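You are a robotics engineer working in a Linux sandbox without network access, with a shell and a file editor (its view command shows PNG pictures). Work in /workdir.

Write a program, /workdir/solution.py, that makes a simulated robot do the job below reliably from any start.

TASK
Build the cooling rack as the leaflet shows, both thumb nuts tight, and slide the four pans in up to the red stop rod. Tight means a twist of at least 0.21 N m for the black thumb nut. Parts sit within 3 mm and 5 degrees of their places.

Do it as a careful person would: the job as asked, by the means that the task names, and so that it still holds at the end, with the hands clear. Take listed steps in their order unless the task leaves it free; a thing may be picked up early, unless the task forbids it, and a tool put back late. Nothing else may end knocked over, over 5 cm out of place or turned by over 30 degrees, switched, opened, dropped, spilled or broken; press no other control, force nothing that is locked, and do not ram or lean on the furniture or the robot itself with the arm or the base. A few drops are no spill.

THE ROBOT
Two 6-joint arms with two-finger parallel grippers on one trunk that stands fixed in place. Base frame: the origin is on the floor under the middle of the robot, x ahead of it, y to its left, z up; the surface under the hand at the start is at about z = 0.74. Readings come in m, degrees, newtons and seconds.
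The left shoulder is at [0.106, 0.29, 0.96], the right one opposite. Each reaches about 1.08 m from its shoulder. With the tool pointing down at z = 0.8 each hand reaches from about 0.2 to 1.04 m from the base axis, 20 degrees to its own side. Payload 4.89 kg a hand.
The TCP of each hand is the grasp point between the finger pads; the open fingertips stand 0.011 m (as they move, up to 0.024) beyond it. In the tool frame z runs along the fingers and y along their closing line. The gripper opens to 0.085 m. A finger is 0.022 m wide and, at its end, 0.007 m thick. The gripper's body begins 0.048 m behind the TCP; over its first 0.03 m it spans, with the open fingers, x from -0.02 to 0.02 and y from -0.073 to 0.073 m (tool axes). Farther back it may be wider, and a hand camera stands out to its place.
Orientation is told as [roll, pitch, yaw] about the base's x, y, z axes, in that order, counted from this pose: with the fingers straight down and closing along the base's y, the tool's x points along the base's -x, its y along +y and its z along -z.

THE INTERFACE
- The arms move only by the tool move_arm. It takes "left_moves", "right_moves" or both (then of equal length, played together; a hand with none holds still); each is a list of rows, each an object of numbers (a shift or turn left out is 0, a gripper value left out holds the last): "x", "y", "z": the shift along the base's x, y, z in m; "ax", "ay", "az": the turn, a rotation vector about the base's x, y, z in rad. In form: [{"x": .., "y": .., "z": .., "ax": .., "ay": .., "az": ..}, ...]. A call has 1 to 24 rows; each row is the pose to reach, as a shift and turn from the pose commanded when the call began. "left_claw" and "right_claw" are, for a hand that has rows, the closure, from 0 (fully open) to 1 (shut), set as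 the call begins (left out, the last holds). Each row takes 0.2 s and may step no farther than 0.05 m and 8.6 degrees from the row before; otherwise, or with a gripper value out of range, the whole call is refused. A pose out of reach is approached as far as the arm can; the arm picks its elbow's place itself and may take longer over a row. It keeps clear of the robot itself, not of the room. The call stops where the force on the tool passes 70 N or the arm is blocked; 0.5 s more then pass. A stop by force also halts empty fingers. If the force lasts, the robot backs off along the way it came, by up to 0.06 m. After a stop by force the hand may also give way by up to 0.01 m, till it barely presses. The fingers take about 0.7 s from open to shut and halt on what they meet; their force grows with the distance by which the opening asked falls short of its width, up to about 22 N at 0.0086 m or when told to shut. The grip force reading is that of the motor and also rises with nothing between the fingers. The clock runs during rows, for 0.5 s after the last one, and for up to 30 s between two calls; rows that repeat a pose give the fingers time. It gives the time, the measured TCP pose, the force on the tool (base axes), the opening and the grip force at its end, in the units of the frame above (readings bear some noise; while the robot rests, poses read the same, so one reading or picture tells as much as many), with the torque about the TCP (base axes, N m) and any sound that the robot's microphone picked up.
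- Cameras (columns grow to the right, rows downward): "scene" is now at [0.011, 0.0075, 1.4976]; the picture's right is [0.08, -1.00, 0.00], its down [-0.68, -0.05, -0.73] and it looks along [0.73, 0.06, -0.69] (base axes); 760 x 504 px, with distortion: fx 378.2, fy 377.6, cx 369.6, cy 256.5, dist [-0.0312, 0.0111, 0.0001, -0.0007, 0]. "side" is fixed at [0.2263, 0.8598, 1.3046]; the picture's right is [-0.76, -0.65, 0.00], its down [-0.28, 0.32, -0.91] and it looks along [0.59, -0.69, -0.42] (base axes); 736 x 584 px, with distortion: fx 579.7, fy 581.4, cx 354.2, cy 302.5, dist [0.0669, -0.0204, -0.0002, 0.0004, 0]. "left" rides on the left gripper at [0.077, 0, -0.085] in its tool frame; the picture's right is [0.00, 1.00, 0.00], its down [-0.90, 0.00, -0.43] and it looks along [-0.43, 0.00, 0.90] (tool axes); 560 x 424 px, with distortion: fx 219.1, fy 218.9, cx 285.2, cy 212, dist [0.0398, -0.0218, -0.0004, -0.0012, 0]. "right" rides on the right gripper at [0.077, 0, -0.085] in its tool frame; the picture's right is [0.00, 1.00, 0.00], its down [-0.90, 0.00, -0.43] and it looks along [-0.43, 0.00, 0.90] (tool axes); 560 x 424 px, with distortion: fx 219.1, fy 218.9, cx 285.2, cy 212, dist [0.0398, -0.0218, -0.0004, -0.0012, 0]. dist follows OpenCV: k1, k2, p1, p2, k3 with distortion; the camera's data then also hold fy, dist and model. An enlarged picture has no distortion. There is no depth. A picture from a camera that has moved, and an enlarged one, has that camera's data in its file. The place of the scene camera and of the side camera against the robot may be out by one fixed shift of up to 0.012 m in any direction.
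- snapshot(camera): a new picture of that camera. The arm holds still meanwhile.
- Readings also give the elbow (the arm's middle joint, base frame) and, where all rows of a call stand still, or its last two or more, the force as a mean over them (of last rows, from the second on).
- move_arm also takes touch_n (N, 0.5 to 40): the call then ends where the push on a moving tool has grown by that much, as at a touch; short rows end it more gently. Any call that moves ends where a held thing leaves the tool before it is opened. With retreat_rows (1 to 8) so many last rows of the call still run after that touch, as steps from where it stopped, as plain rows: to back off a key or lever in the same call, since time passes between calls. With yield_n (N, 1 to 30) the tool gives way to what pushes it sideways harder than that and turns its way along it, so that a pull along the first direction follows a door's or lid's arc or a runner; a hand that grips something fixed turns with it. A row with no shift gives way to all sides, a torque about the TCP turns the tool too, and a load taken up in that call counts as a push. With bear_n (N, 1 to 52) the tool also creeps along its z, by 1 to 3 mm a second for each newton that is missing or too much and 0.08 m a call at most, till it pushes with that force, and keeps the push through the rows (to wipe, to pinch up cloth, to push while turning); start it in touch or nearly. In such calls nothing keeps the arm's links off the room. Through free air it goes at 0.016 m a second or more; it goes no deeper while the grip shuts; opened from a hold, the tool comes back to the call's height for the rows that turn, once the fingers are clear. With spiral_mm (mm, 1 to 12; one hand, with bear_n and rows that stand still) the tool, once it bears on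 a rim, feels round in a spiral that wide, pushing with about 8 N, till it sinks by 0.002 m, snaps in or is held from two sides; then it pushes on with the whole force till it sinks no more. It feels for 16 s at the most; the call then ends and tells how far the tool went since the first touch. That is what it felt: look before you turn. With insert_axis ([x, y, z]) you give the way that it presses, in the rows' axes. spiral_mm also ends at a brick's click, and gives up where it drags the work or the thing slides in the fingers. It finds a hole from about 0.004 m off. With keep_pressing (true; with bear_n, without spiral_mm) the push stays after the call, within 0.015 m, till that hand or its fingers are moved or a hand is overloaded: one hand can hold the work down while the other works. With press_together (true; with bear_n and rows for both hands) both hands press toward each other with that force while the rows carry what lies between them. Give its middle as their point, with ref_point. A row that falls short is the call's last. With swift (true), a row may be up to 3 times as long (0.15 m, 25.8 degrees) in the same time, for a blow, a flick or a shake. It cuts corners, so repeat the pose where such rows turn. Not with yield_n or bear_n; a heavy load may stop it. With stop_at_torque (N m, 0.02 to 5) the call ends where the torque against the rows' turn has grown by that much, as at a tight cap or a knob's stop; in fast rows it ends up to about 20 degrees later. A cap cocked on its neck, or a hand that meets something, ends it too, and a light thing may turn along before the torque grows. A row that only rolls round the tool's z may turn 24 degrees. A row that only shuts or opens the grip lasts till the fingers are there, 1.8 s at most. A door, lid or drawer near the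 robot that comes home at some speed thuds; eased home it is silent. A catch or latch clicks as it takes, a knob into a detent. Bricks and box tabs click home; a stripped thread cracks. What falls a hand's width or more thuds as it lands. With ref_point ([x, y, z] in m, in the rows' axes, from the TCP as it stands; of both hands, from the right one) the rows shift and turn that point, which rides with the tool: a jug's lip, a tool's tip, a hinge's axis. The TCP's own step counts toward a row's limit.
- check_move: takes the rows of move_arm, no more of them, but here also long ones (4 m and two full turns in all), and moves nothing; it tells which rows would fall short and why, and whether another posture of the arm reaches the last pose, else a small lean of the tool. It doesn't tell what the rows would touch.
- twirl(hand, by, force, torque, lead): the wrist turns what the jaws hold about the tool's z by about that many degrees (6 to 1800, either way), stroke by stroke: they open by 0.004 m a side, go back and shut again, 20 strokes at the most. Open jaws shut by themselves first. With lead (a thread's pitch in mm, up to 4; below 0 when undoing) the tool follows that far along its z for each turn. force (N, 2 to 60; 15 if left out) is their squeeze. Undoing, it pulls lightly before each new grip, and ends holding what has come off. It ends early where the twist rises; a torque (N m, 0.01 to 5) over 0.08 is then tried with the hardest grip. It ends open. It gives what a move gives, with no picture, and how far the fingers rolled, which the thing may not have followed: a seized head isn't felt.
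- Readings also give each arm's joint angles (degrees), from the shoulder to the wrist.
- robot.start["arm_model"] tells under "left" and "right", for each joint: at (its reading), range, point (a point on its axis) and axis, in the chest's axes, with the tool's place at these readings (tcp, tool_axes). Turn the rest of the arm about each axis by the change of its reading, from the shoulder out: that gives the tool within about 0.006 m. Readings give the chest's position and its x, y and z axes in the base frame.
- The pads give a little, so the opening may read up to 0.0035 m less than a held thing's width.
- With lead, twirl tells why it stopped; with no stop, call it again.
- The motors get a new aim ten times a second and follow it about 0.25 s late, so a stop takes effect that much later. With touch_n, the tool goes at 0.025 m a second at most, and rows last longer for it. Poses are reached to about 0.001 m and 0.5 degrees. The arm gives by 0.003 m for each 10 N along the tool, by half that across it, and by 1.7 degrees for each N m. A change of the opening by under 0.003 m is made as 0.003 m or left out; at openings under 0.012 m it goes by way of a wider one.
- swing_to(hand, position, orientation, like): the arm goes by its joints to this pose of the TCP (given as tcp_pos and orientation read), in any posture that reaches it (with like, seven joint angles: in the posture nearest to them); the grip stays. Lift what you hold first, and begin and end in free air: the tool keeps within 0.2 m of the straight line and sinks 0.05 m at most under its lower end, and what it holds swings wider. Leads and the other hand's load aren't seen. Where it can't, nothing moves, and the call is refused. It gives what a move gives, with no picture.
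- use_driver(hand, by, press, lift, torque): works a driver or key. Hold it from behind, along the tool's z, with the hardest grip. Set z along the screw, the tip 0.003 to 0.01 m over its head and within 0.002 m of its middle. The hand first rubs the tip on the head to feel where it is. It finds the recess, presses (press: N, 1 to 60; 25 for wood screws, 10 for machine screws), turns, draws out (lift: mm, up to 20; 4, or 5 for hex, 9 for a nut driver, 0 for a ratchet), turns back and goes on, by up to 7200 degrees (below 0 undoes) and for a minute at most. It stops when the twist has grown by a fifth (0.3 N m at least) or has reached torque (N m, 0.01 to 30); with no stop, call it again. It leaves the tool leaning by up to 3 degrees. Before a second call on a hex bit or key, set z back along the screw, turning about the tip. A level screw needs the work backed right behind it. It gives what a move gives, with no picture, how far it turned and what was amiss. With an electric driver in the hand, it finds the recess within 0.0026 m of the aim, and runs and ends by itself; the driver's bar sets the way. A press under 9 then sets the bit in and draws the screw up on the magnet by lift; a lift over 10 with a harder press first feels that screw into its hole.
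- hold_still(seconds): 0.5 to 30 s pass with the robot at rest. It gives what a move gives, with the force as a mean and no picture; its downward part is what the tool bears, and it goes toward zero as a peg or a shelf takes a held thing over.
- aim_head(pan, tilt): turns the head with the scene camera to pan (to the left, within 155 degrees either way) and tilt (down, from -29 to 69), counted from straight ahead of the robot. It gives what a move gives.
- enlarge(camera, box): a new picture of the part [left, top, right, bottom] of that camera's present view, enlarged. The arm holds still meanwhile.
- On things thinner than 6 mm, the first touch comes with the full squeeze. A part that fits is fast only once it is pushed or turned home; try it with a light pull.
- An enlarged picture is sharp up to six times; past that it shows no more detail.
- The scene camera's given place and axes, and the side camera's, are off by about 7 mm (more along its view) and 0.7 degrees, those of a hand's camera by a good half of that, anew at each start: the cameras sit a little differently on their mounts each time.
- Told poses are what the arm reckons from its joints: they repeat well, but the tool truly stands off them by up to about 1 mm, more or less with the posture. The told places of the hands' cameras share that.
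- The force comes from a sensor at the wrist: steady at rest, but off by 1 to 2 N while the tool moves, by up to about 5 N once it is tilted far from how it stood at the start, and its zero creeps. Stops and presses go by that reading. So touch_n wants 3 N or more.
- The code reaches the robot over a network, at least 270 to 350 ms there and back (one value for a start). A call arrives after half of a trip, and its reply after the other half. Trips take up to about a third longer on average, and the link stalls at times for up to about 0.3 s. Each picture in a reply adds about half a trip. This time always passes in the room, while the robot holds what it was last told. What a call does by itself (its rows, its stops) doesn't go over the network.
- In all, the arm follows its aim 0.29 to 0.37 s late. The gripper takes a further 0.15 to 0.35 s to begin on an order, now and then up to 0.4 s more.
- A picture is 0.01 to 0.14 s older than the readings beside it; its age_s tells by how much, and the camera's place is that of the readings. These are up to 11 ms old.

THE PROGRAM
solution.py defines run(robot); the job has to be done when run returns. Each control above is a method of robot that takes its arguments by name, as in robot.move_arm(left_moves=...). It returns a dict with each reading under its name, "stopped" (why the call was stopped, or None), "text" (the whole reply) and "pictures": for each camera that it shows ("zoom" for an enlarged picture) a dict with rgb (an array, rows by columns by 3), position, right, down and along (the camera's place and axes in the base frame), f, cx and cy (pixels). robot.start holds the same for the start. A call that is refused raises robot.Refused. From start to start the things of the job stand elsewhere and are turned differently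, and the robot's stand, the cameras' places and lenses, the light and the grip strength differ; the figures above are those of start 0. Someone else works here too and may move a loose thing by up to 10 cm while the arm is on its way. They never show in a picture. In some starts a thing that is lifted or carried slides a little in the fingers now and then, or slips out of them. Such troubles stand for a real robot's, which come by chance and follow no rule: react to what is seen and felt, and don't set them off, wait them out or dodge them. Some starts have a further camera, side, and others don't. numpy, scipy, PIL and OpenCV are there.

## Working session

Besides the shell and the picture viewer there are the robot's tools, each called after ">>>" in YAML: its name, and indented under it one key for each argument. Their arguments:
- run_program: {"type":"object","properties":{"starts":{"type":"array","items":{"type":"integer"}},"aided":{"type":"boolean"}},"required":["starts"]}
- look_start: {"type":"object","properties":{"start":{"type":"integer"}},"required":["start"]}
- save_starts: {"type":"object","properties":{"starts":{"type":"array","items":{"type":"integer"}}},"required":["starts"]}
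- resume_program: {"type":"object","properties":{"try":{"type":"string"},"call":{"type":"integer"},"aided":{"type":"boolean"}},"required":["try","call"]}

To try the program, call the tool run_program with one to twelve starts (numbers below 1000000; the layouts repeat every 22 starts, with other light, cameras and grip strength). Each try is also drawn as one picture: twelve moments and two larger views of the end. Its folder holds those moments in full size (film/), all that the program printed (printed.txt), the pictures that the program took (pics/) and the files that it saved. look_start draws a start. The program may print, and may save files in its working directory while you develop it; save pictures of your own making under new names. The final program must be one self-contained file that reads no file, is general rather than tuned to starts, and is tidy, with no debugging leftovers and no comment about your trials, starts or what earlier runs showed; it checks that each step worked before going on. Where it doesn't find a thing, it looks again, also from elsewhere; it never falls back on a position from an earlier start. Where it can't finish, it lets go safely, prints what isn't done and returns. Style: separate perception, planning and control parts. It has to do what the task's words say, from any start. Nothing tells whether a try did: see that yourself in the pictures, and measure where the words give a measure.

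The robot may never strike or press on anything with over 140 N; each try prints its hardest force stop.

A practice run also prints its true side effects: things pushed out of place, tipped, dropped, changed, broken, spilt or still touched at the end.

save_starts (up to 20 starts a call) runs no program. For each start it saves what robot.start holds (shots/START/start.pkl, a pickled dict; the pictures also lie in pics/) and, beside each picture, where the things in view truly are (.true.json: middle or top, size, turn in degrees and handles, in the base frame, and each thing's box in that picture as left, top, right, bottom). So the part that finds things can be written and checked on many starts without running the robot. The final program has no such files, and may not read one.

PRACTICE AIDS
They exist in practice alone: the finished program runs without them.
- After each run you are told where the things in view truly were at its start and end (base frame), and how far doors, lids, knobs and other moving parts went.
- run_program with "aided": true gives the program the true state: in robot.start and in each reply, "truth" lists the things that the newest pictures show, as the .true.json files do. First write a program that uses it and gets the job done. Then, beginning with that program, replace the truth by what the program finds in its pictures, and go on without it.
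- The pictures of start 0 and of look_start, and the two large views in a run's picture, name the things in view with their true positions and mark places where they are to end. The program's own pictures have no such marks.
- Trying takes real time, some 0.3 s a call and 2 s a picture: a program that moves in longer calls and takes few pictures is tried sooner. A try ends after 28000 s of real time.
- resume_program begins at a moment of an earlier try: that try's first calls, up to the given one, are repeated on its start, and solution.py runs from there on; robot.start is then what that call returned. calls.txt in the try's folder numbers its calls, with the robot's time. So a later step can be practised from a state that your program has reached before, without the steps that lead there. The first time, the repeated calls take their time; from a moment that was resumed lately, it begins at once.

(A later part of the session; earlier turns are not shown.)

```bash
cd /workdir && cat src/07*.py
```

```text
# ======================================================================================
# Control, part 2: handling one part
# ======================================================================================

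PARKED = {hand: tool_pose((0.40, 0.76 * SIDE[hand], 1.0)) for hand in HANDS}
HALFWAY = {hand: tool_pose((0.68, 0.3 * SIDE[hand], 1.03), lean=15) for hand in HANDS}
# How high above its seat a part first meets its holes or studs, and how high it comes to rest on them.
ENGAGEMENT = {"frame": (PEG_LENGTH, 0.0), "rod": (PEG_LENGTH, 0.0), "bar": (STUD_TOP - FRAME_TOP, 0.0),
              "nut": (STUD_TOP - FRAME_TOP - BAR_PLATE, THREAD_LENGTH)}
SEATED = (0.003, 3.0)


class Handler:
    """Takes parts, carries them and seats them, looking and feeling at each stage."""

    def __init__(self, world, rig, planner):
        self.world, self.rig, self.planner = world, rig, planner
        self.hold = None

    # ---- moving ----

    def load(self, hand):
        return self.hold if self.hold and self.hold.hand == hand else None

    def move(self, hand, poses, pace, opening=None, **options):
        """Moves through the poses, minding the load; tells whether the hand arrived."""
        arrived = self.rig.move(hand, poses, pace, opening, **options)
        if self.hold:
            holder, part, grip, grasp = self.hold[:4]
            part.pose = self.rig.tools[holder] @ grip if holder == hand else part.pose
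            if self.rig.width(holder) < 0.45 * grasp.width:
                try:
                    self.let_go(holder, grasp.opening)
                finally:
                    self.world.lose(part, *self.landings(part))
                raise Setback(f"the {part.kind} slipped out of the fingers")
        return arrived

    def landings(self, part):
        """Where a part that has slipped may have come down in the rack or in the holder."""
        world = self.world
        places = [world.base.pose @ seat.pose for seat in SEATS if seat.kind == part.kind]
        places += [world.holder.pose @ slot for slot in HOLDER_SLOTS.get(part.kind, [])]
        falls = [part.pose[2, 3] - pose[2, 3] - THREAD_LENGTH * (part.kind == "nut")
                 for pose in places if gap(pose, part.pose)[0] < 0.09]
        return [shift(z=-fall) @ part.pose for fall in sorted(falls) if fall > -0.005][:1]

    def travel(self, hand, goal, opening=None):
        hold, start = self.load(hand), self.rig.tools[hand]
        find = partial(self.planner.route, hand, opening=max(self.rig.width(hand), opening or 0), hold=hold)
        routes = [find(start, goal)]
        if routes[0] is None:
            routes = [find(start, HALFWAY[hand]), find(HALFWAY[hand], goal)]
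        if any(route is None for route in routes):
            raise Setback(f"the {hand} hand has no clear way")
        if not self.move(hand, np.concatenate(routes)[1:], CARRY if hold else TRAVEL, opening):
            raise Setback(f"the {hand} hand was stopped on its way")

    def can_travel(self, hand, goal):
        return self.planner.route(hand, self.rig.tools[hand], goal, self.rig.width(hand)) is not None and (
            self.planner.clearance(hand, goal[None], self.rig.width(hand))[0] > 2 * self.planner.MARGIN)

    def park(self, hand):
        if not close(self.rig.tools[hand], PARKED[hand], 0.02, 10):
            self.travel(hand, PARKED[hand])

    def let_go(self, hand, opening, distance=STAND_OFF):
        if self.load(hand):
            self.hold.part.carrier = self.hold = None
        self.rig.grip(hand, opening)
        self.move(hand, [backed(self.rig.tools[hand], distance)], NEAR)

    # ---- looking ----

    def locate(self, hand, part, guess):
        """Where a part that is not in this hand stands, by the hand's camera; None if it is not near the guess."""
        view = self.rig.look(hand, extent(part.shape, guess))
        about = shift(*apply(guess, part.shape.middle))
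        doubts = [((0.003, 0.003, 0.0007), (0.3, 0.3, 1.5)), ((0.005, 0.005, 0.003), (2, 2, 4)), ((0.005, 0.005, 0.004), (7, 7, 7))]
        screens = self.world.obstacles(part)
        for pose in [guess, guess @ RESTS["nut"][1][0]] if part.kind == "nut" else [guess]:
            fit = fit_likeliest(view, part.shape, [(pose, freedom(pose, *doubt, about)) for doubt in doubts], screens)
            if convincing(fit) and not (part.kind == "nut" and wrong_way_up(view, "nut", fit.pose, screens)):
                return fit.pose
        return None

    def regard(self, *other_poses):
        """Measures how the part sits in the fingers; gives the view, which also shows the part's other poses.

        One picture tells distance poorly. So the first, taken before the part has moved, serves as the yardstick.
        """
        hand, part, grip, _, _, bias = self.hold
        view = self.rig.look(hand, extent(part.shape, part.pose, *other_poses), 0.025)
        tool = self.rig.tool_in(view)
        expected = grip if bias is None else shift(*bias) @ grip
        fit = fit_in_hand(view, part.shape, tool, expected, self.world.obstacles(part), carried=bias is not None)
        if fit.share < GOOD_SHARE:
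            raise Setback(f"the {part.kind} is not seen in the fingers as it should be")
        seen = inverse(tool) @ fit.pose
        if bias is None:
            middle = part.shape.points.mean(axis=0)
            ray = unit(apply(seen, middle) - CAMERA_PLACE)
            bias = ray * np.clip(ray @ (apply(seen, middle) - apply(grip, middle)), -0.004, 0.004)
        self.hold = self.hold._replace(grip=shift(*-bias) @ seen, bias=bias)
        part.pose = tool @ self.hold.grip
        return view

    def rack_in(self, view):
        """The rack's pose as this very view shows it, so that the camera's own error cancels."""
        world, shape = self.world, Shape().include(self.world.base.shape, np.eye(4))
        frames = [part for part in world.riders(world.base) if part.kind == "frame"]
        for frame in frames:
            shape.include(frame.shape, frame.slot)
        spread = freedom(world.base.pose, (0.0008, 0.0008, 0.0004), (0.12, 0.12, 0.2))
        fit = fit_pose(view, shape, world.base.pose, spread, world.obstacles(world.base, *frames))
        if fit.share < 0.4 and fit.count >= 100:
            raise Setback("the rack is no longer where it was seen")
        return fit.pose if fit.share >= 0.5 and fit.count >= 30 else world.base.pose

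    def inspections(self, hand, part, pose):
        """Views of a part in the rack: from where the hand is, if that will do, and then from farther off."""
        if part.kind != "pan":
            yield self.rig.look(hand, extent(part.shape, pose), 0.03)
        for heading, lean in ((10, 50), (35, 55), (25, 35), (-15, 60)):
            lookout = look_pose(apply(pose, part.shape.middle), 0.28, -SIDE[hand] * heading, lean, 0)
            if self.can_travel(hand, lookout):
                self.travel(hand, lookout)
                yield self.rig.look(hand, extent(part.shape, pose), 0.03)

    def misfit(self, hand, part, slot):
        """The step from a part's slot in the rack to where it is seen."""
        guess, sightings = self.world.base.pose @ slot, []
        guesses = [(guess, freedom(guess, [shifts] * 3, [turns] * 3)) for shifts, turns in ((0.0007, 0.4), (0.003, 1.5))]
        for view in self.inspections(hand, part, guess):
            sightings.append((fit_likeliest(view, part.shape, guesses, self.world.obstacles(part)), view))
            if sightings[-1][0].share >= CLOSE_SHARE:
                break
        fit, view = max(sightings, key=lambda sighting: sighting[0].share, default=(Fit(guess, 0, 0), None))
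        if fit.share < (GOOD_SHARE + CLOSE_SHARE) / 2:
            self.world.lose(part, guess)
            raise Setback(f"the {part.kind} is not seen in its place")
        part.pose, miss = fit.pose, difference(self.rack_in(view) @ slot, fit.pose)
        if part.kind in ("pan", "nut") and abs(miss[2]) < 0.0025:
            # These lie flat on what bears them, so a small miss in height is mostly one of the distance seen.
            ray = part.middle - place(view.pose)
            miss[:3] -= 0.6 * miss[2] * ray / ray[2]
        return miss

    # ---- taking and passing on ----

    def take(self, part, stance):
        """Closes a hand on a part that rests somewhere or is in the other hand; gives the new hold."""
        hand, grasp = stance.hand, stance.grasp
        self.planner.failed_grips.append(stance_tool(stance, part.pose))
        for _ in range(3):
            expected = part.pose
            self.travel(hand, backed(stance_tool(stance, expected)), grasp.opening)
            seen = self.locate(hand, part, expected)
            part.pose = expected if seen is None else seen
            if seen is None and part.carrier is None:
                self.world.lose(part, expected)
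            if seen is None or not close(seen, expected, 0.03, 25):
                raise Setback(f"the {part.kind} no longer lies as it was seen")
            if close(seen, expected, 0.005, 4):
                break
        tool = stance_tool(stance, part.pose)
        if not self.move(hand, [backed(tool, 0.04), tool], NEAR, touch_n=6):
            nearly = gap(self.rig.tools[hand], tool)[0] < 0.003
            self.move(hand, [backed(self.rig.tools[hand], 0.002 if nearly else STAND_OFF)], NEAR)
            if not nearly:
                raise Setback(f"the fingers met something on their way to the {part.kind}")
        if abs(self.rig.grip(hand, 0) - grasp.width) > min(0.005, 0.55 * grasp.width):
            self.let_go(hand, grasp.opening)
            raise Setback(f"the fingers did not close on the {part.kind}")
        self.planner.failed_grips.pop()
        return Hold(hand, part, inverse(self.rig.tools[hand]) @ part.pose @ stance.twin, grasp, part.pose)

    def pick_up(self, part, stance):
        self.hold, part.carrier = self.take(part, stance), IN_HAND
        self.regard()
        way_out, tool = stance.station.entry, self.rig.tools[stance.hand]
        self.move(stance.hand, [shift(z=way_out[2] / 2) @ tool, shift(*way_out) @ tool], (0.006, 2))

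    def tool_for(self, part_pose, offset=(0, 0, 0)):
        return shift(*offset) @ part_pose @ inverse(self.hold.grip)

    def set_down(self, pose):
        hand, part, _, grasp = self.hold[:4]
        with contextlib.suppress(Setback):
            self.regard()
        self.move(hand, [self.tool_for(pose, 0.02 * Z)], NEAR, touch_n=6)
        self.move(hand, [self.tool_for(pose, -0.001 * Z)], CREEP, touch_n=4)
        if part.kind in HOLDER_SLOTS and self.height_over(pose) > 0.01:
            self.move(hand, [self.tool_for(pose, LIFTS[part.kind])], NEAR)
            raise Setback(f"the {part.kind} does not come to rest")
        self.let_go(hand, grasp.opening)
        part.pose = pose

    def put_back(self):
        """Leaves the held part where it was taken, or else on a free spot of the table."""
        hand = self.hold.hand
        self.park(OTHER[hand])
        for pose in self.planner.resting_places(self.hold)[:8]:
            above = self.tool_for(pose, LIFTS[self.hold.part.kind])
            if self.planner.route(hand, self.rig.tools[hand], above, self.rig.width(hand), self.hold) is not None:
                self.travel(hand, above)
                return self.set_down(pose)
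        raise Setback(f"no place was found to leave the {self.hold.part.kind}")

    def put_down_here(self):
        """Lowers the held part till something bears it."""
        hand, part, _, grasp = self.hold[:4]
        height = apply(part.pose, part.shape.skin)[:, 2].min() - self.world.table_z
        self.move(hand, [shift(z=-height) @ self.rig.tools[hand]], NEAR, touch_n=5)
        self.let_go(hand, grasp.opening)

    def hand_over(self, taker):
        self.regard()
        giver, self.hold = self.hold, self.take(self.hold.part, taker)._replace(origin=self.hold.origin)
        try:
            self.regard()
        finally:
            self.let_go(giver.hand, giver.grasp.opening)

    def bring(self, part, seat):
        """Takes a part, by as many legs as it needs, to the entry of its seat; gives its slot in the rack."""
        for _ in range(8):
            plan = self.planner.next_leg(part, self.world.base.pose @ seat.pose, self.hold)
            if plan is None:
                raise Setback(f"no way was found to bring the {part.kind} to its place")
            pick, put, taker = plan[1]
            self.park(OTHER[put.hand])
            if pick:
                self.pick_up(part, pick)
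            self.travel(put.hand, self.tool_for(put.station.pose @ put.twin, put.station.entry))
            if put.station.kind == "seat":
                return seat.pose @ put.twin
            if put.station.kind == "table":
                self.set_down(put.station.pose @ put.twin)
            else:
                self.hand_over(taker._replace(twin=inverse(put.twin) @ taker.twin))
        raise Setback(f"the {part.kind} got no nearer to its place")

    # ---- seating ----

    def line_up(self, slot):
        """Brings the held part square to the entry of its slot; gives the slot's pose as seen from there."""
        hand, entry = self.hold.hand, ENTRIES[self.hold.part.kind]
        for _ in range(4):
            goal = self.rack_in(self.regard(self.world.base.pose @ slot)) @ slot
            if close(self.rig.tools[hand], self.tool_for(goal, entry), 0.004, 2):
                break
            self.travel(hand, self.tool_for(goal, entry))
        return goal

    def height_over(self, goal):
        return (self.rig.measured(self.hold.hand) @ self.hold.grip)[2, 3] - goal[2, 3]

    def press_home(self, goal):
        """Lowers the held part, pushing harder only once it has begun to enter; tells whether it went home."""
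        hand, (meets, rests) = self.hold.hand, ENGAGEMENT[self.hold.part.kind]
        self.move(hand, [self.tool_for(goal, (meets + 0.004) * Z)], NEAR, touch_n=6)
        self.move(hand, [self.tool_for(goal, (rests - 0.003) * Z)], (0.0015, 1), touch_n=4)
        home = self.tool_for(goal, (rests - 0.006) * Z)
        if self.height_over(goal) < meets - 0.0003:
            self.move(hand, [home], CREEP, touch_n=11)
        if rests + 0.002 < self.height_over(goal) < meets - 0.005:
            self.move(hand, [home], CREEP, touch_n=20)
        return self.height_over(goal) < rests + 0.002

    def lower_in(self, slot):
        """Sets the held part into its holes or onto its studs, trying a little aside where it stands on their rims."""
        hand = self.hold.hand
        for aside in [0 * X, 0 * X, *(0.0008 * spokes(4)), *(0.0016 * spokes(6))]:
            goal = shift(*aside) @ self.line_up(slot)
            above = self.rig.tools[hand]
            if self.press_home(goal):
                return
            self.move(hand, [shift(z=0.008) @ self.rig.tools[hand], above], NEAR)
        raise Setback(f"the {self.hold.part.kind} does not go in")

    def slide_in(self, slot):
        """Runs the held pan in just above its ledges, sets it down on them and slides it up to the rod."""
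        hand = self.hold.hand
        for _ in range(4):
            goal = self.line_up(slot)
            entry = self.tool_for(goal @ shift(*ENTRIES["pan"] @ slot[:3, :3]))
            way = [self.tool_for(goal @ shift(*np.array(offset) @ slot[:3, :3]))
                   for offset in ((-0.14, 0, PAN_FLOAT), (-0.03, 0, PAN_FLOAT), (-0.012, 0, 0.001), (0, 0, 0.0003))]
            if self.move(hand, way[:3], NEAR, touch_n=5):
                self.move(hand, way[3:], CREEP, touch_n=5)
            if gap(self.rig.tools[hand], way[3])[0] < 0.014:
                return
            self.move(hand, [shift(z=entry[2, 3] - self.rig.tools[hand][2, 3]) @ self.rig.tools[hand], entry], NEAR)
        raise Setback("the pan does not go in")

    def nudge(self, hand, part, grasp, miss):
        """Takes a pan in the rack by its wall again and shifts it by what it is off."""
        tool = part.pose @ grasp.pose
        self.travel(hand, backed(tool), grasp.opening)
        if self.move(hand, [tool], NEAR, touch_n=6):
            self.rig.grip(hand, 0)
            goal = nudged(part.pose, -miss * (1, 1, 0, 0, 0, 1)) @ grasp.pose
            self.move(hand, [shift(-0.006, 0, 0.002) @ goal, goal], CREEP, touch_n=6)
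        self.let_go(hand, grasp.opening)

    def install(self, part, seat):
        """Puts a part into the rack and sees that it sits right; a nut is left at the top of its thread."""
        slot = self.bring(part, seat)
        hand, grasp = self.hold.hand, self.hold.grasp
        if part.kind == "pan":
            self.slide_in(slot)
        else:
            self.lower_in(slot)
            slot = slot @ shift(z=ENGAGEMENT[part.kind][1])
        self.let_go(hand, grasp.opening)
        miss = self.misfit(hand, part, slot)
        for _ in range(3 if part.kind == "pan" else 0):
            if np.all(np.abs(miss[:2]) < (0.0009, 0.0015)) or norm(miss[:3]) > 0.02:
                break
            self.nudge(hand, part, grasp, miss)
            miss = self.misfit(hand, part, slot)
        if not close(np.eye(4), nudged(np.eye(4), miss), *SEATED):
            raise Setback(f"the {part.kind} sits {1000 * norm(miss[:3]):.1f} mm off its place")
        part.carrier, part.slot = self.world.base, slot


class NutDriver:
    """Runs a thumb nut down its stud stroke by stroke, and tightens it by the torque felt at the wrist."""

    AIMED_TWIST, SURE_TWIST = 0.34, 0.27
    BRISK_TURNING = 1500
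    STAND_OFF = 0.035

    def __init__(self, handler, nut, seat):
        self.handler, self.rig, self.nut, self.seat = handler, handler.rig, nut, seat
        self.turned = 360 * (THREAD_LENGTH - nut.slot[2, 3] + seat.pose[2, 3]) / THREAD_PITCH
        self.stroke, self.axis, self.heading = None, None, 0.0

    def height(self, turned):
        return max(0.0, THREAD_LENGTH - THREAD_PITCH * turned / 360)

    def tool(self, heading, turned):
        return self.axis @ flat_pose(0, 0, self.height(turned), heading) @ self.stroke.grasp.pose

    def reach_for_nut(self):
        handler, world = self.handler, self.handler.world
        self.axis = world.base.pose @ self.seat.pose
        self.stroke = handler.planner.stroke(self.nut, self.axis)
        if self.stroke is None:
            raise Setback("no hand can turn the nut")
        hand, grasp, first, last = self.stroke
        handler.park(OTHER[hand])
        self.heading = (first + last) / 2
        handler.travel(hand, backed(self.tool(self.heading, self.turned), self.STAND_OFF), grasp.opening)
        guesses = [self.axis @ shift(z=height) for height in (self.height(self.turned), THREAD_LENGTH, 0)]
        view = self.rig.look(hand, extent(self.nut.shape, *guesses), 0.03)
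        spread = freedom(self.axis, (0.001, 0.001, 0.002), (1, 1, 1))
        fit = fit_likeliest(view, self.nut.shape, [(guess, spread) for guess in guesses], world.obstacles(self.nut))
        if fit.share < GOOD_SHARE:
            world.lose(self.nut, guesses[0])
            raise Setback("the nut is not on its stud")
        self.axis = shift(*place(handler.rack_in(view) @ self.seat.pose) - place(self.axis)) @ self.axis
        if not handler.move(hand, [self.tool(self.heading, self.turned)], NEAR, touch_n=6):
            handler.let_go(hand, grasp.opening, self.STAND_OFF)
            raise Setback("the fingers met something on their way to the nut")

    def turn_back(self):
        """Opens and turns back to the start of the stroke."""
        hand, grasp, first, _ = self.stroke
        self.rig.grip(hand, grasp.opening)
        headings = np.linspace(self.heading, first, 2 + int(abs(first - self.heading) / (16 if grasp.cost else 23)))
        self.rig.play(hand, [self.tool(heading, self.turned) for heading in headings[1:]], swift=True)
        self.heading = first

    def clamp(self):
        if abs(self.rig.grip(self.stroke.hand, 0) - self.stroke.grasp.width) > 0.005:
            raise Setback("the fingers did not close on the nut")

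    def turn_on(self, last, step, **options):
        """Turns the nut clockwise to the last heading; tells whether it got there."""
        hand, grasp = self.stroke[:2]
        headings = np.linspace(self.heading, last, 1 + math.ceil((self.heading - last) / step))[1:]
        arrived = self.rig.play(hand, [self.tool(heading, self.turned + self.heading - heading) for heading in headings],
                                **options)
        reached = yaw_of(inverse(self.axis) @ self.rig.tools[hand] @ inverse(grasp.pose))
        turned = self.heading - last if arrived else (self.heading - reached + 20) % 360 - 20
        self.heading, self.turned = self.heading - turned, self.turned + turned
        self.nut.slot = self.seat.pose @ shift(z=self.height(self.turned))
        return arrived

    def run_down(self):
        """Turns till the nut resists."""
        limit = self.turned + 1.6 * 360 * THREAD_LENGTH / THREAD_PITCH
        while self.turned < limit:
            self.turn_back()
            self.clamp()
            brisk = self.stroke.grasp.cost == 0 and self.turned + self.heading - self.stroke.last <= self.BRISK_TURNING
            if not self.turn_on(self.stroke.last, 20 if brisk else 8, swift=bool(brisk), stop_at_torque=0.13):
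                return
        raise Setback("the nut turns without getting tight")

    def idle_twist(self):
        """The torque that the open hand reads."""
        hand, grasp = self.stroke[:2]
        readings = []
        for _ in range(3):
            self.rig.grip(hand, grasp.opening)
            readings.append(self.rig.twist(hand, place(self.axis)))
        return float(np.mean(readings))

    def pull_tight(self):
        """Turns on in small steps till the torque is reached or the fingers slip; gives the most that was felt."""
        self.turn_back()
        idle, twists, most = self.idle_twist(), [0.0, 0.0], 0.0
        self.clamp()
        while self.heading - 3 > self.stroke.last and len(twists) < 26 and most < self.AIMED_TWIST:
            self.turn_on(self.heading - 3, 3)
            twists.append(self.rig.twist(self.stroke.hand, place(self.axis)) - idle)
            most = max(most, np.mean(twists[-2:]))
            if np.mean(twists[-2:]) < max(most - 0.12, 0.06 if len(twists) > 8 else -1):
                break
        return float(most - max(0.0, self.idle_twist() - idle))

    def tighten(self):
        self.reach_for_nut()
        hand, grasp = self.stroke[:2]
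        twist = 0.0
        try:
            for _ in range(8):
                self.run_down()
                twist = self.pull_tight()
                if twist >= self.SURE_TWIST:
                    break
        finally:
            self.handler.let_go(hand, grasp.opening, self.STAND_OFF)
        miss = self.handler.misfit(hand, self.nut, self.seat.pose)
        if twist < self.SURE_TWIST or norm(miss[:3]) > SEATED[0]:
            raise Setback(f"the nut took {twist:.2f} N m and sits {1000 * norm(miss[:3]):.1f} mm off its place")
        self.nut.slot = self.seat.pose
        return twist
```

```bash
cd /workdir && cat src/08*.py
```

```text
# ======================================================================================
# The job
# ======================================================================================

class Job:
    """Goes through the leaflet's steps, looking over the table before each."""

    TRIES = 8
    # Heading (toward the robot's middle), lean and roll of the views by which a hand's camera is calibrated.
    CALIBRATION_VIEWS = [(55, 40, 50), (30, 25, 0), (0, 45, 0), (30, 50, -90), (30, 25, -90), (30, 30, -170),
                         (15, 35, -130), (15, 35, -45), (15, 30, 45)]

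    def __init__(self, robot):
        self.world, self.rig = World(), Rig(robot)
        self.planner = Planner(self.world, {hand: Arm(hand, robot.start) for hand in HANDS}, self.rig.tools)
        self.handler = Handler(self.world, self.rig, self.planner)
        self.earlier_views, self.chosen, self.done = (), {}, []

    # ---- getting to know the table ----

    def clear_view(self):
        """Draws both hands aside, high over whatever stands on the table."""
        for hand in HANDS:
            poses = [self.rig.tools[hand].copy(), PARKED[hand].copy(), PARKED[hand]]
            poses[0][2, 3] = poses[1][2, 3] = max(poses[0][2, 3], TABLE_HEIGHT + 0.31)
            self.rig.move(hand, poses, TRAVEL, 0.03)

    def find_table(self):
        for pan, tilt in ((0, 42), (-20, 42), (20, 42), (0, 55)):
            outline = table_outline(self.rig.glance("scene"), self.world.table_z)
            if outline is not None:
                self.world.table_outline = outline
                return
            self.rig.call("aim_head", pan=pan, tilt=tilt)
        raise Setback("the table is not in view")

    def scene_views(self):
        """The two overlapping halves of the table, enlarged."""
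        (front, right), (back, left) = self.world.table_outline.min(axis=0), self.world.table_outline.max(axis=0)
        z, overlap = self.world.table_z, 0.62 * (left - right)
        corners = ((front, z), (back - 0.08, z + 0.27))
        views = [self.rig.look("scene", [(x, y, height) for x, height in corners for y in ys])
                 for ys in ((left - overlap, left), (right, right + overlap))]
        for view, hand in itertools.product(views, filter(self.handler.load, HANDS)):
            view.screens.append((self.planner.arms[hand].screen(self.rig.tools[hand]), np.eye(4)))
        return views

    def other_views(self):
        """Views of the table from elsewhere, by the hands."""
        middle = self.world.table_outline.mean(axis=0)
        for hand in HANDS:
            for ahead, aside, lean in ((-0.1, 0.0, 50), (-0.2, 0.35, 25), (0.0, 0.3, 35), (-0.15, 0.05, 25),
                                       (0.08, 0.05, 35), (0.1, 0.4, 45)):
                target = (middle[0] + ahead, middle[1] + SIDE[hand] * aside, self.world.table_z)
                lookout = look_pose(target, 0.5, bearing(target - self.planner.arms[hand].root), lean, 0)
                if self.handler.can_travel(hand, lookout):
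                    self.handler.travel(hand, lookout)
                    yield self.rig.look(hand, [target], 0.3)
            self.handler.park(hand)

    def survey(self, enough, rough=False):
        """Looks over the table, and goes on looking from elsewhere while not `enough` is known."""
        def zoom(camera):
            return None if rough or self.handler.hold else partial(self.rig.look, camera, margin=0.03)

        for hand in HANDS:
            if not self.handler.load(hand):
                self.handler.park(hand)
        survey = Survey(self.world, self.scene_views(), rough, self.earlier_views, zoom("scene"))
        survey.update()
        for view in () if enough() or self.handler.hold else self.other_views():
            Survey(self.world, [view], rough, zoom=zoom(view.camera)).seek_missing()
            if enough():
                break
        return survey

    def calibrate_scene(self, survey, landmarks):
        world = self.world
        self.rig.mounts["scene"], poses, _ = best_mount(list(landmarks.values()), 0.012, 0.8)
        for thing in world.things:
            world.put(thing, None)
        for thing, pose in zip(landmarks, poses):
            world.put(thing, pose)
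        world.table_outline = table_outline(self.rig.lenses["scene"], world.table_z)
        Survey(world, survey.views).seek_missing()

    def calibrate_hand(self, hand):
        """Finds how the hand's camera sits on its mount, from several views of the base; gives the base's pose."""
        base, sightings = self.world.base, []
        guess, spread = base.pose, freedom(base.pose, (0.02, 0.02, 0.005), (0.3, 0.3, 2))
        pose, miss = guess, np.inf
        for heading, lean, roll in self.CALIBRATION_VIEWS:
            lookout = look_pose(place(guess), 0.3, -SIDE[hand] * heading, lean, -SIDE[hand] * roll)
            if len(sightings) < 6 and self.handler.can_travel(hand, lookout):
                self.handler.travel(hand, lookout)
                view = self.rig.look(hand, extent(base.shape, pose), 0.025)
                doubt = freedom(pose, [0.01 / (1 + len(sightings))] * 3, (0.6, 0.6, 1))
                fit = fit_pose(view, base.shape, pose, doubt, self.world.obstacles(base))
                if fit.share > 0.75:
                    sightings.append((view.told, inverse(view.pose) @ fit.pose))
                    self.rig.mounts[hand], (pose,), miss = best_mount([Landmark(base.shape, guess, spread, sightings)], 0.006, 0.5)
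        self.handler.park(hand)
        if len(sightings) < 4 or miss > 0.0008:
            raise Setback(f"the views of the base by the {hand} hand do not agree")
        return pose

    def prepare(self):
        world = self.world
        self.find_table()
        survey = self.survey(lambda: world.base.seen and world.holder.seen, rough=True)
        if not (world.base.seen and world.holder.seen):
            raise Setback("the base and the holder with the frames are not both found")
        landmarks = {thing: survey.landmark(thing) for thing in world.things
                     if thing.pose is not None and thing.kind in ("base", "pan", "bar", "holder")}
        self.calibrate_scene(survey, landmarks)
        left, right = (self.calibrate_hand(hand) for hand in HANDS)
        middle = nudged(left, difference(left, right) / 2)
        pose = flat_pose(*place(middle), yaw_of(middle))
        rise, world.table_z = pose[2, 3] - BASE_HEIGHT - world.table_z, pose[2, 3] - BASE_HEIGHT
        landmarks = {thing: landmark._replace(guess=shift(z=rise) @ landmark.guess) for thing, landmark in landmarks.items()}
        landmarks[world.base] = landmarks[world.base]._replace(guess=pose, spread=np.zeros((6, 6)))
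        self.calibrate_scene(survey, landmarks)

    # ---- building ----

    def choose_part(self, seat, parts):
        """The part that was begun with if it can still be got at, or else the handiest."""
        def trouble(part):
            goal = self.world.base.pose @ seat.pose
            plan = self.planner.next_leg(part, goal) if len(parts) > 1 else None
            return (3 * gap(part.pose, goal)[0] + plan[0]) * (part is not self.chosen.get(seat.name)) if plan else np.inf

        return min(parts, key=trouble)

    def install(self, seat):
        world, handler = self.world, self.handler

        def found():
            return [part for part in world.spare_parts(seat) if part.seen]

        if handler.hold and handler.hold.part.kind not in HOLDER_SLOTS:
            with contextlib.suppress(Setback):
                handler.put_back()
        survey = self.survey(lambda: found() and all(thing.pose is not None for thing in world.parts))
        if not found():
            raise Setback(f"the {seat.name} is not found")
        if seat.name not in self.chosen:
            self.earlier_views = survey.views
        self.chosen[seat.name] = handler.hold.part if handler.hold else self.choose_part(seat, found())
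        handler.install(self.chosen[seat.name], seat)

    def fill(self, seat):
        if seat.name not in self.chosen or self.chosen[seat.name].carrier is not self.world.base:
            self.install(seat)
        if seat.kind == "nut":
            twist = NutDriver(self.handler, self.chosen[seat.name], seat).tighten()
            print(f"The {seat.name} is tight at {twist:.2f} N m.")
        else:
            print(f"The {seat.name} is in place.")

    def persist(self, action, *arguments):
        for tries_left in reversed(range(self.TRIES)):
            try:
                return action(*arguments)
            except Setback as setback:
                if not tries_left:
                    raise
                print(f"Trying again: {setback}.")

    def build(self):
        for seat in SEATS[len(self.done):]:
            self.persist(self.fill, seat)
            self.done.append(seat.name)

    def stand_clear(self):
        for release in (self.handler.put_back, self.handler.put_down_here):
            with contextlib.suppress(Setback):
                if self.handler.hold:
                    release()
        for hand in HANDS:
            with contextlib.suppress(Setback):
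                self.handler.park(hand)

    def perform(self):
        try:
            self.clear_view()
            self.persist(self.prepare)
            self.build()
        except Setback as setback:
            print(f"Giving up: {setback}.")
        finally:
            self.stand_clear()
        left = [seat.name for seat in SEATS if seat.name not in self.done]
        print("Not done: " + ", ".join(left) + "." if left else "The rack is built and the four pans are in.")


def run(robot):
    Job(robot).perform()
```

```bash
cd /workdir && cat src/05*.py
```

```text
# ======================================================================================
# Planning: grasps, the legs by which a part gets to its seat, and clear routes
# ======================================================================================

# The tool's pose in the part's axes, the part's width there, and the opening to come with.
Grasp = namedtuple("Grasp", "pose width opening cost")
# A pose at which a part is taken or left. Free travel begins or ends at that pose shifted by `entry`.
Station = namedtuple("Station", "kind pose entry cost")
# One hand at a station, with the grasp of that index; `twin` is the part's symmetry that it makes use of.
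Stance = namedtuple("Stance", "cost hand index grasp twin station")
# One carry, with the stance of the hand that takes over if it ends in the air.
Leg = namedtuple("Leg", "pick put taker")
# A part in a hand, taken from the pose `origin`. In the tool's axes, `grip` is the part's pose and `bias` is by
# how much the hand's camera misjudges it.
Hold = namedtuple("Hold", "hand part grip grasp origin bias", defaults=[None, None])
# A way to turn a nut: by one hand, from the first heading down to the last.
Stroke = namedtuple("Stroke", "hand grasp first last")

STAND_OFF = 0.06
FINGER_HALF = 0.011
PAN_WALL_LEAN, PAN_FLOAT = 22.6, 0.007


def pinch(tip, heading, lean, roll, width, play, cost=0.0, axes=np.eye(4)):
    """The grasp whose fingertips end at `tip`."""
    return Grasp(axes @ tool_pose(tip, heading, lean, roll) @ shift(z=-tip_reach(width)), width, width + play, cost)


def corner_drop(lean):
    """How far the corner of a leaning finger reaches below the middle of its tip."""
    return FINGER_HALF * abs(math.sin(math.radians(lean)))


def frame_grasps():
    """By the top rail near either end; a lying frame also across two ledges, from either face."""
    grasps = [Grasp(tool_pose((x, 0, 0.1735), heading, lean), 0.012, 0.03, abs(lean - 30) / 30)
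              for x, heading in ((-0.035, 0), (0.035, 180)) for lean in (15, 30, 45)]
    for lean, heading in itertools.product((0, 25), (0, 180)):
        grasps += [pinch((0, 0, depth + corner_drop(lean)), heading, lean, 0, width, 0.014, 3, shift(z=z) @ turn(X, angle))
                   for angle, z, depth, width in ((90, 0.0858, 0.007, 0.0405), (-90, 0.0918, -0.02, 0.0525))]
    return grasps


def rod_grasps():
    """Deep in the fingers and well below the top; a lying rod with the fingertips."""
    grasps = [Grasp(tool_pose((0, 0, z), 0, lean), 0.012, 0.03, abs(lean - 45) / 30 + cost)
              for z, cost in ((0.13, 0), (0.15, 2)) for lean in (35, 45, 55)]
    return grasps + [pinch((0.005 - corner_drop(90 - lean), 0, z), 0, lean, roll, 0.012, 0.02, 3)
                     for z, lean in ((0.15, 60), (0.06, 90), (0.06, 115)) for roll in (0, 180)]


def bar_grasps():
    """By the handle; a bar on its side or back by whatever faces up."""
    grasps = [pinch((0, y, BAR_PLATE + 0.0025 + corner_drop(lean)), 90, lean, 0, 0.016, 0.02, abs(lean - 25) / 40 - 30 * y)
              for y, lean in ((0, 15), (0, 30), (0, 42), (-0.025, 30))]
    for lean, heading in itertools.product((0, 25), (90, -90)):
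        grasps += [pinch((0, y, depth + corner_drop(lean)), heading, lean, 0, 0.028, 0.016, 3, shift(z=0.014) @ turn(Y, angle))
                   for angle, y, depth in ((90, -0.03, -0.011), (90, 0.03, -0.011), (180, -0.03, -0.004))]
    return grasps


def nut_grasps():
    """Across the rim and as deep as the table allows, whichever way up the nut lies."""
    def by_corner(lean, roll, cost, rest):
        corner = (-0.005 + 0.002 * (lean > 30) if lean else -FINGER_HALF, 0, 0.002)
        tip = apply(shift(*corner) @ turn(Y, -lean), FINGER_HALF * X)
        return pinch(tip, 0, lean, roll, 2 * NUT_RADIUS, 0.012, cost, inverse(rest))

    upright, upturned, on_edge = (rest for rest, _ in RESTS["nut"])
    steep = [(45, 0), (45, 180)]
    return ([by_corner(lean, roll, (lean / 25) ** 2, upright) for lean, roll in [(0, 0), (15, 0), (22, 0), (30, 0), *steep]]
            + [by_corner(lean, roll, 1, upturned) for lean, roll in [(0, 0), (25, 0), *steep]]
            + [pinch((0.0085, 0, 0.004), 0, 0, roll, width, 0.012, 1, inverse(on_edge))
               for roll, width in ((0, 2 * NUT_RADIUS), (180, 2 * NUT_RADIUS), (90, NUT_HEIGHT), (-90, NUT_HEIGHT))])


def pan_grasps():
    """By the middle of a long or a short wall, with the fingers sloping as the wall does."""
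    return [pinch((-wall, 0, 0.007), 0, PAN_WALL_LEAN, roll, 0.004, 0.012, cost, turn(Z, yaw))
            for wall, yaw, cost in ((0.0578, 0, 0), (0.0849, 90, 1)) for roll in (90, -90)]


GRASPS = {"frame": frame_grasps(), "rod": rod_grasps(), "bar": bar_grasps(), "nut": nut_grasps(), "pan": pan_grasps()}
TURNING_GRASPS = [pinch((0, 0, 0.0026 + corner_drop(lean)), 0, lean, 0, 2 * NUT_RADIUS, 0.012, (lean / 25) ** 2)
                  for lean in (0, 15, 22, 30)]
# Where a part that lies awkwardly can be pinched at need: a point inside it, the closing line and the width there.
PINCH_SPOTS = {"frame": [((x, 0, 0.179), line, 0.012) for x in (-0.025, 0.025) for line in (Y, Z)]
               + [((x, 0, 0.092), X, 0.01) for x in (-0.05, 0.05)],
               "rod": [((0, 0, z), Y, 0.012) for z in (0.03, 0.07, 0.11, 0.15)],
               "bar": [((0, y, 0.004), X, 0.028) for y in np.linspace(-0.1, 0.1, 9)]
               + [((0, y, 0.014), Z, BAR_TOP) for y in (-0.03, 0.03)]
               + [((x, y, 0.004), Z, BAR_PLATE) for x in (-0.007, 0.007) for y in (-0.07, 0.07)],
               "nut": [((0, 0, 0.0085), Y, 2 * NUT_RADIUS), ((0.005, 0, 0.007), Z, NUT_HEIGHT)],
               "pan": []}
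TWINS = {kind: np.array([turn(Z, 360 * k / count) for k in range(count)])
         for kind, count in (("frame", 1), ("rod", 24), ("bar", 2), ("nut", 24), ("pan", 2))}
ENTRIES = {"frame": 0.055 * Z, "rod": 0.055 * Z, "bar": 0.035 * Z, "nut": 0.026 * Z, "pan": PAN_FLOAT * Z - 0.15 * X}
# A deeply gripped part can slide a long way in the fingers, so it is carried with that much more room under it.
SAG = {kind: 0.025 * Z * (kind in HOLDER_SLOTS) for kind in GRASPS}
LIFTS = {kind: 0.035 * Z + 0.8 * SAG[kind] for kind in GRASPS}


def makeshift_grasps(kind):
    """Grasps at the pinch spots, from every side on which the part itself leaves room for the hand."""
    shape = SHAPES[kind]
    for point, line, width in PINCH_SPOTS[kind]:
        spot = make_pose(np.column_stack([np.roll(line, -1), line, np.roll(line, 1)]), point)
        balls, cost = hand_balls(width + 0.01), 4 + 40 * norm(point - shape.middle)
        for swing, roll, aside in itertools.product(range(0, 360, 15), (0, 180), (-0.007, 0, 0.007)):
            pose = spot @ turn(Y, swing) @ turn(Z, roll) @ shift(aside, 0, 0.005 - tip_reach(width))
            if np.all(shape.distance(inverse(pose), balls[:, :3], np.inf) > balls[:, 3]):
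                yield Grasp(pose, width, width + 0.01, cost + 100 * abs(aside))


def stance_tool(stance, part_pose=None):
    return (stance.station.pose if part_pose is None else part_pose) @ stance.twin @ stance.grasp.pose


def backed(tool, distance=STAND_OFF):
    return tool @ shift(z=-distance)


def look_pose(target, distance, heading, lean, roll):
    """A tool pose from which the hand's camera sees the target beside the fingers."""
    return tool_pose(target, heading, lean, roll) @ shift(*(distance * (0.12 * X - Z) - CAMERA_PLACE))


def swing_and_twist(pose):
    """Splits a pose's rotation into a swing (a level rotation vector) after a twist about z."""
    axis = np.cross(Z, pose[:3, 2])
    swing = unit(axis) * math.atan2(norm(axis), pose[2, 2])
    return swing, yaw_of(nudged(pose, np.concatenate([np.zeros(3), -swing])))


def sweep(start, goal, vias, long_way):
    """Closely spaced poses along the vias; the turning is done between the first via and the last."""
    corners = np.array([place(start), *vias, place(goal)])
    (swing, twist), (last_swing, last_twist) = swing_and_twist(start), swing_and_twist(goal)
    change = wrap(last_twist - twist)
    change -= math.copysign(360, change) * long_way
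    lengths = np.linalg.norm(np.diff(corners, axis=0), axis=1) + 1e-6
    turning = lengths * ([0, *[1] * (len(vias) - 1), 0] if len(vias) > 1 else 1)
    turning /= turning.sum()
    angle = math.hypot(change, math.degrees(norm(last_swing - swing)))
    times = np.concatenate([[0], np.cumsum(np.maximum(lengths / 0.01, turning * angle / 3))])
    ticks = np.linspace(0, times[-1], math.ceil(times[-1]) + 1)
    shares = np.interp(ticks, times, np.concatenate([[0], np.cumsum(turning)]))[:, None]
    poses = np.tile(np.eye(4), (len(ticks), 1, 1))
    poses[:, :3, 3] = np.column_stack([np.interp(ticks, times, column) for column in corners.T])
    poses[:, :3, :3] = (Rotation.from_rotvec(swing + shares * (last_swing - swing))
                        * Rotation.from_rotvec(np.radians(twist + shares * change) * Z)).as_matrix()
    return poses


def detours(start, goal):
    """Lists of via points between two places: straight, over or in front of what is in the way, or rising late."""
    top, front = max(start[2], goal[2]), min(start[0], goal[0])
    over = {((x0, start[1], z), (x1, goal[1], z))
            for z in (min(start[2], goal[2]), top, top + 0.03, top + 0.08, top + 0.15, top + 0.24)
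            for x in (front, front - 0.08, front - 0.18)
            for x0, x1 in ((x, x), (start[0], x), (x, goal[0]), (start[0], goal[0]))}
    late = {((x0, start[1], z), (x, y, z), (x, y, goal[2]))
            for radius in (0, 0.07, 0.12, 0.17) for x, y, _ in goal + radius * spokes(8)[2:7]
            for x0 in (start[0], x) for z in (start[2], start[2] + 0.015) if z < goal[2] - 0.03}
    return [(), *sorted(over | late)]


class Planner:
    """Works out what the arms can reach without touching anything. `tools` holds the hands' present poses."""

    MARGIN = 0.015

    def __init__(self, world, arms, tools):
        self.world, self.arms, self.tools = world, arms, tools
        self.failed_grips = []

    def room(self, centres, radii, left_out):
        """For each set of balls, its distance from the table and from the things on it."""
        world = self.world
        (front, right), (_, left) = world.table_outline.min(axis=0), world.table_outline.max(axis=0)
        to_table = np.maximum(centres[..., 2] - world.table_z, front - centres[..., 0])
        to_sides = np.minimum(centres[..., 1] - right, left - centres[..., 1]) + 0.35
        to_things = np.min([shape.distance(pose, centres, radii + 2 * self.MARGIN)
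                            for shape, pose in world.obstacles(*left_out)] + [to_sides], axis=0)
        return (to_table - radii).min(axis=1), (to_things - radii).min(axis=1)

    def body(self, hand, poses, opening):
        arm = self.arms[hand]
        return arm.balls(poses, arm.posture(poses).links, opening)

    def apart(self, body, other):
        """For each pose of a body, its distance from all poses of another."""
        distances = cdist(body[0].reshape(-1, 3), other[0].reshape(-1, 3)) - np.tile(other[1], len(other[0]))
        return (distances.min(axis=1).reshape(len(body[0]), -1) - body[1]).min(axis=1)

    def clearance(self, hand, poses, opening, hold=None):
        """For each tool pose, the distance of the arm, the hand and its load from everything else."""
        other = self.body(OTHER[hand], self.tools[OTHER[hand]][None], 0.03)

        def room(*body):
            return np.min([*self.room(*body, [hold.part] if hold else []), self.apart(body, other)], axis=0)

        rooms = [room(*self.body(hand, poses, opening))]
        if hold:
            skin, sag = apply_each(poses @ hold.grip, hold.part.shape.skin), SAG[hold.part.kind]
            rooms.append(room(skin, np.zeros(skin.shape[1])))
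            if sag.any():
                rooms.append(np.maximum(room(skin - sag, np.zeros(skin.shape[1])), rooms[-1] / 3))
        return np.min(rooms, axis=0)

    def reaches(self, hand, poses, ease=6):
        posture = self.arms[hand].posture(np.asarray(poses))
        least = min(ease, posture.ease[0] - 1)
        return posture.ease[-1] > ease and posture.ease.min() > least and np.all(np.abs(np.diff(posture.spin)) < 90)

    def burden(self, corners, hold):
        """The length of a way; with a load, it counts for more the higher it runs and the nearer to the edge."""
        points = np.vstack([np.linspace(a, b, 4) for a, b in zip(corners, corners[1:])])
        risks = np.zeros(len(points))
        if hold:
            safe = max(0.09, hold.part.shape.bounds[1, 2])
            inside = np.array([self.world.from_edge(point) for point in points])
            risks = 10 * (points[:, 2] - self.world.table_z) + 5.4 * np.clip(1 - inside / safe, 0, 1.7)
        return float(np.linalg.norm(np.diff(points, axis=0), axis=1) @ (1 + (risks[1:] + risks[:-1]) / 2))

    def route(self, hand, start, goal, opening, hold=None):
        """Closely spaced tool poses from the start to the goal, or None. An upright load stays upright."""
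        if not self.reaches(hand, [goal]):
            return None
        upright = hold and max(tilt_of(start @ hold.grip), tilt_of(goal @ hold.grip)) < 45
        guide = hold.grip if upright else TOOL_DOWN
        at_ends = self.clearance(hand, np.array([start, goal]), opening, hold) - 0.002
        first, last = place(start @ guide), place(goal @ guide)
        scattered = (first, last) + np.random.default_rng(0).normal((-0.05, 0, 0.05), 0.09, (120, 2, 3))
        ways = [vias for group in (detours(first, last), scattered)
                for vias in sorted(group, key=lambda vias: self.burden([first, *vias, last], hold))]
        for vias, long_way in itertools.product(ways, (False, True)):
            poses = sweep(start @ guide, goal @ guide, vias, long_way) @ inverse(guide)
            if self.reaches(hand, poses):
                growth = 0.001 * np.arange(len(poses))
                needed = np.minimum(np.minimum(at_ends[0] + growth, at_ends[1] + growth[::-1]), self.MARGIN)
                if all(np.all(self.clearance(hand, poses[::step], opening, hold) > needed[::step]) for step in (5, 1)):
                    return poses
        return None

    def ratings(self, hand, tools, grasp, part, entries):
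        """How awkward it is to come to each of the tool poses and to leave it again; infinite if it cannot be done."""
        trials = np.stack([tools, backed(tools, STAND_OFF / 3), backed(tools), tools], axis=1)
        trials[:, 3, :3, 3] += entries
        posture = self.arms[hand].posture(trials.reshape(-1, 4, 4))
        ease, spin = posture.ease.reshape(-1, 4), posture.spin.reshape(-1, 4)
        fine = np.flatnonzero((ease.min(axis=1) > 10) & (np.ptp(spin, axis=1) < 90))
        costs = np.full(len(tools), np.inf)
        if len(fine):
            body = self.body(hand, trials[fine].reshape(-1, 4, 4), grasp.opening)
            to_table, to_things = (room.reshape(-1, 4).min(axis=1) for room in self.room(*body, [part]))
            cost = (grasp.cost + (np.maximum(45 - ease[fine].min(axis=1), 0) / 15) ** 2 + np.abs(spin[fine, 0]) / 300
                    + (np.maximum(0.02 - to_things, 0) / 0.01) ** 2)
            costs[fine] = np.where(np.minimum(to_table, to_things) > 0.0005, cost, np.inf)
        return costs

    def stances(self, part, grasps, stations):
        """For each station, the ways of holding the part there."""
        twins, found = TWINS[part.kind], [[] for _ in stations]
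        poses = np.concatenate([station.pose @ twins for station in stations])
        entries = np.repeat([station.entry for station in stations], len(twins), axis=0)
        for hand, (index, grasp) in itertools.product(HANDS, enumerate(grasps)):
            costs = np.concatenate([self.ratings(hand, poses[k:k + 500] @ grasp.pose, grasp, part, entries[k:k + 500])
                                    for k in range(0, len(poses), 500)]).reshape(len(stations), -1)
            for station, row, stances in zip(stations, costs, found):
                stances += [Stance(row[k], hand, index, grasp, twins[k], station)
                            for k in np.argsort(row)[:4] if np.isfinite(row[k])]
        return found

    def clear_poses(self, part, poses):
        skin = part.shape.skin
        _, to_things = self.room(apply_each(np.array(poses), skin), np.zeros(len(skin)), [part])
        return [pose for pose, room in zip(poses, to_things) if room > self.MARGIN]

    def table_stations(self, part, goal, rests):
        """Free spots on the table at which to set the part down in each of the rests, near to its way."""
        world, front, found = self.world, self.world.table_outline[:, 0].min(), []
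        corners = box_corners(part.shape.bounds)
        for rest, yaws in rests:
            centred = shift(*-apply(rest, corners.mean(axis=0))[:2]) @ rest
            yaws = range(0, max(yaws) + 1, 45)
            step = 0.03 if len(yaws) <= 4 else 0.06
            poses = [flat_pose(x, y, world.table_z, yaw) @ centred for yaw in yaws
                     for x in np.arange(front + 0.085, front + 0.3, step) for y in np.arange(-0.54, 0.55, step)]
            stations = [Station("table", pose, LIFTS[part.kind], 6 + 3 * gap(part.pose, pose)[0] + 2.5 * gap(pose, goal)[0])
                        for pose in self.clear_poses(part, poses) if min(map(world.from_edge, apply(pose, corners))) > 0.005]
            found += sorted(stations, key=lambda station: station.cost)[:min(150, 40 * len(yaws))]
        return found

    def air_stations(self, part, tilts):
        """Poses at which the part can go from one hand to the other: best low and far from the table's edge."""
        world, stations = self.world, []
        spots = [(0.04, 0.18), (0.08, 0.18), (0.13, 0.18), (0.2, 0.175), (0.26, 0.24)]
        for (back, height), (axis, tilt) in itertools.product(spots, tilts):
            spot = (world.base.pose[0, 3] - back, 0, world.table_z + height)
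            poses = [flat_pose(*spot, yaw) @ turn(axis, tilt) @ shift(*-part.shape.middle) for yaw in range(0, 360, 45)]
            cost = 7 + 5 * height + 25 * max(0.0, 0.22 - world.from_edge(spot)) + abs(tilt) / 90
            stations += [Station("air", pose, 0 * Z, cost) for pose in self.clear_poses(part, poses)]
        return stations

    def means(self, part, start, goal, hold):
        """Ever longer lists of grasps, and of stations at which to change from one to another."""
        grasps, rests = GRASPS[part.kind], RESTS[part.kind]
        grasps = grasps + [hold.grasp._replace(pose=inverse(hold.grip))] if hold else grasps
        yield grasps, []
        if tilt_of(part.pose) < 30 and part.kind in HOLDER_SLOTS:
            yield grasps, self.air_stations(part, [(X, 0)])
        elif tilt_of(part.pose) < 30:
            yield grasps, self.table_stations(part, goal, rests[:1])
        tilts = [] if part.kind == "nut" else [(X, 0), *itertools.product((X, Y), (45, -45, 90, -90, 135))]
        stations = self.table_stations(part, goal, rests) + self.air_stations(part, tilts)
        yield grasps, stations
        if not hold:
            picks, = self.stances(part, list(makeshift_grasps(part.kind)), [start])
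            extra = {pick.index: pick.grasp for pick in sorted(picks, key=itemgetter(0))}
            yield grasps + list(extra.values())[:24], stations

    def can_pass(self, giver, taker):
        if giver.station.kind == "table":
            return True
        if giver.hand == taker.hand:
            return False
        bodies = [self.body(stance.hand, np.array([stance_tool(stance), backed(stance_tool(stance))]), stance.grasp.opening)
                  for stance in (giver, taker)]
        return self.apart(*[(centres, 1.3 * radii) for centres, radii in bodies]).min() > 0.008

    def onward(self, ends, groups):
        """For each hand and grasp: the least cost of getting the part home, where to bring it next, and who takes over."""
        best = {}

        def offer(cost, put, taker):
            if cost < best.get((put.hand, put.index), (np.inf,))[0]:
                best[put.hand, put.index] = cost, put, taker

        for end in ends:
            offer(end.cost, end, None)
        for group in groups * 2:
            takers = sorted(((taker.cost + best[taker.hand, taker.index][0], taker) for taker in group
                             if (taker.hand, taker.index) in best), key=itemgetter(0))[:12]
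            for giver, (cost, taker) in itertools.product(group, takers):
                cost += giver.cost + giver.station.cost
                if cost < best.get((giver.hand, giver.index), (np.inf,))[0] and self.can_pass(giver, taker):
                    offer(cost, giver, taker)
        return best

    def can_carry(self, part, pick, put):
        tool, hand, grasp = stance_tool(pick), pick.hand, pick.grasp
        hold = Hold(hand, part, inverse(grasp.pose), grasp)
        return (self.route(hand, self.tools[hand], backed(tool), grasp.opening) is not None
                and self.route(hand, shift(*pick.station.entry) @ tool, shift(*put.station.entry) @ stance_tool(put),
                               grasp.width, hold) is not None)

    def way_out(self, part):
        """The shift that frees a part: upward, or to the front where it is under something."""
        skin, ways = apply(part.pose, part.shape.skin), np.array([LIFTS[part.kind], ENTRIES["pan"]])
        _, rooms = self.room(skin + ways[:, None], np.zeros(len(skin)), [part])
        return ways[np.argmax(rooms > 0.002)]

    def resting_places(self, hold):
        """Poses at which the held part could be left, the best first: where it was taken, then on the table."""
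        part = hold.part
        stations = [Station("table", hold.origin, LIFTS[part.kind], 0), *self.table_stations(part, part.pose, RESTS[part.kind])]
        groups = self.stances(part, [hold.grasp._replace(pose=inverse(hold.grip))], stations)
        stances = [stance for group in groups for stance in group if stance.hand == hold.hand]
        return [stance.station.pose @ stance.twin
                for stance in sorted(stances, key=lambda stance: stance.cost + stance.station.cost)]

    def next_leg(self, part, goal, hold=None):
        """The cost of the whole way to the seat at `goal` and its first leg; None if there is no way."""
        start = Station("start", part.pose, self.way_out(part), 0)
        for grasps, stations in self.means(part, start, goal, hold):
            picks, ends = self.stances(part, grasps, [start, Station("seat", goal, ENTRIES[part.kind], 0)])
            failures = [sum(close(stance_tool(pick), tool, 0.015, 20) for tool in self.failed_grips) for pick in picks]
            picks = [pick._replace(cost=pick.cost + 3 * count) for pick, count in zip(picks, failures)]
            best = self.onward(ends, self.stances(part, grasps, stations) if stations else [])
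            if hold and (hold.hand, len(grasps) - 1) in best:
                cost, put, taker = best[hold.hand, len(grasps) - 1]
                return cost, Leg(None, put, taker)
            options = [(pick.cost + best[pick.hand, pick.index][0], Leg(pick, *best[pick.hand, pick.index][1:]))
                       for pick in picks if not hold and (pick.hand, pick.index) in best]
            for cost, leg in sorted(options, key=itemgetter(0))[:6]:
                if self.can_carry(part, leg.pick, leg.put):
                    return cost, leg
        return None

    def stroke(self, nut, pose):
        """The handiest way to turn a nut that sits at the pose; None if there is none."""
        headings, options = np.arange(-360, 361, 5), []
        for hand, grasp in itertools.product(HANDS, TURNING_GRASPS):
            tools = np.array([pose @ turn(Z, heading) @ grasp.pose for heading in headings])
            posture = self.arms[hand].posture(shift(z=0.02) @ tools)
            _, room = self.room(*self.body(hand, tools, grasp.opening), [nut])
            runs, count = ndimage.label((posture.ease > 16) & (room > 0.0005))
            for run in (headings[runs == label + 1] for label in range(count)):
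                span = min(np.ptp(run), 300 if grasp.cost == 0 else 140)
                if span >= 40:
                    options.append((600 / span + grasp.cost, Stroke(hand, grasp, run.mean() + span / 2, run.mean() - span / 2)))
        return min(options, key=itemgetter(0))[1] if options else None
```

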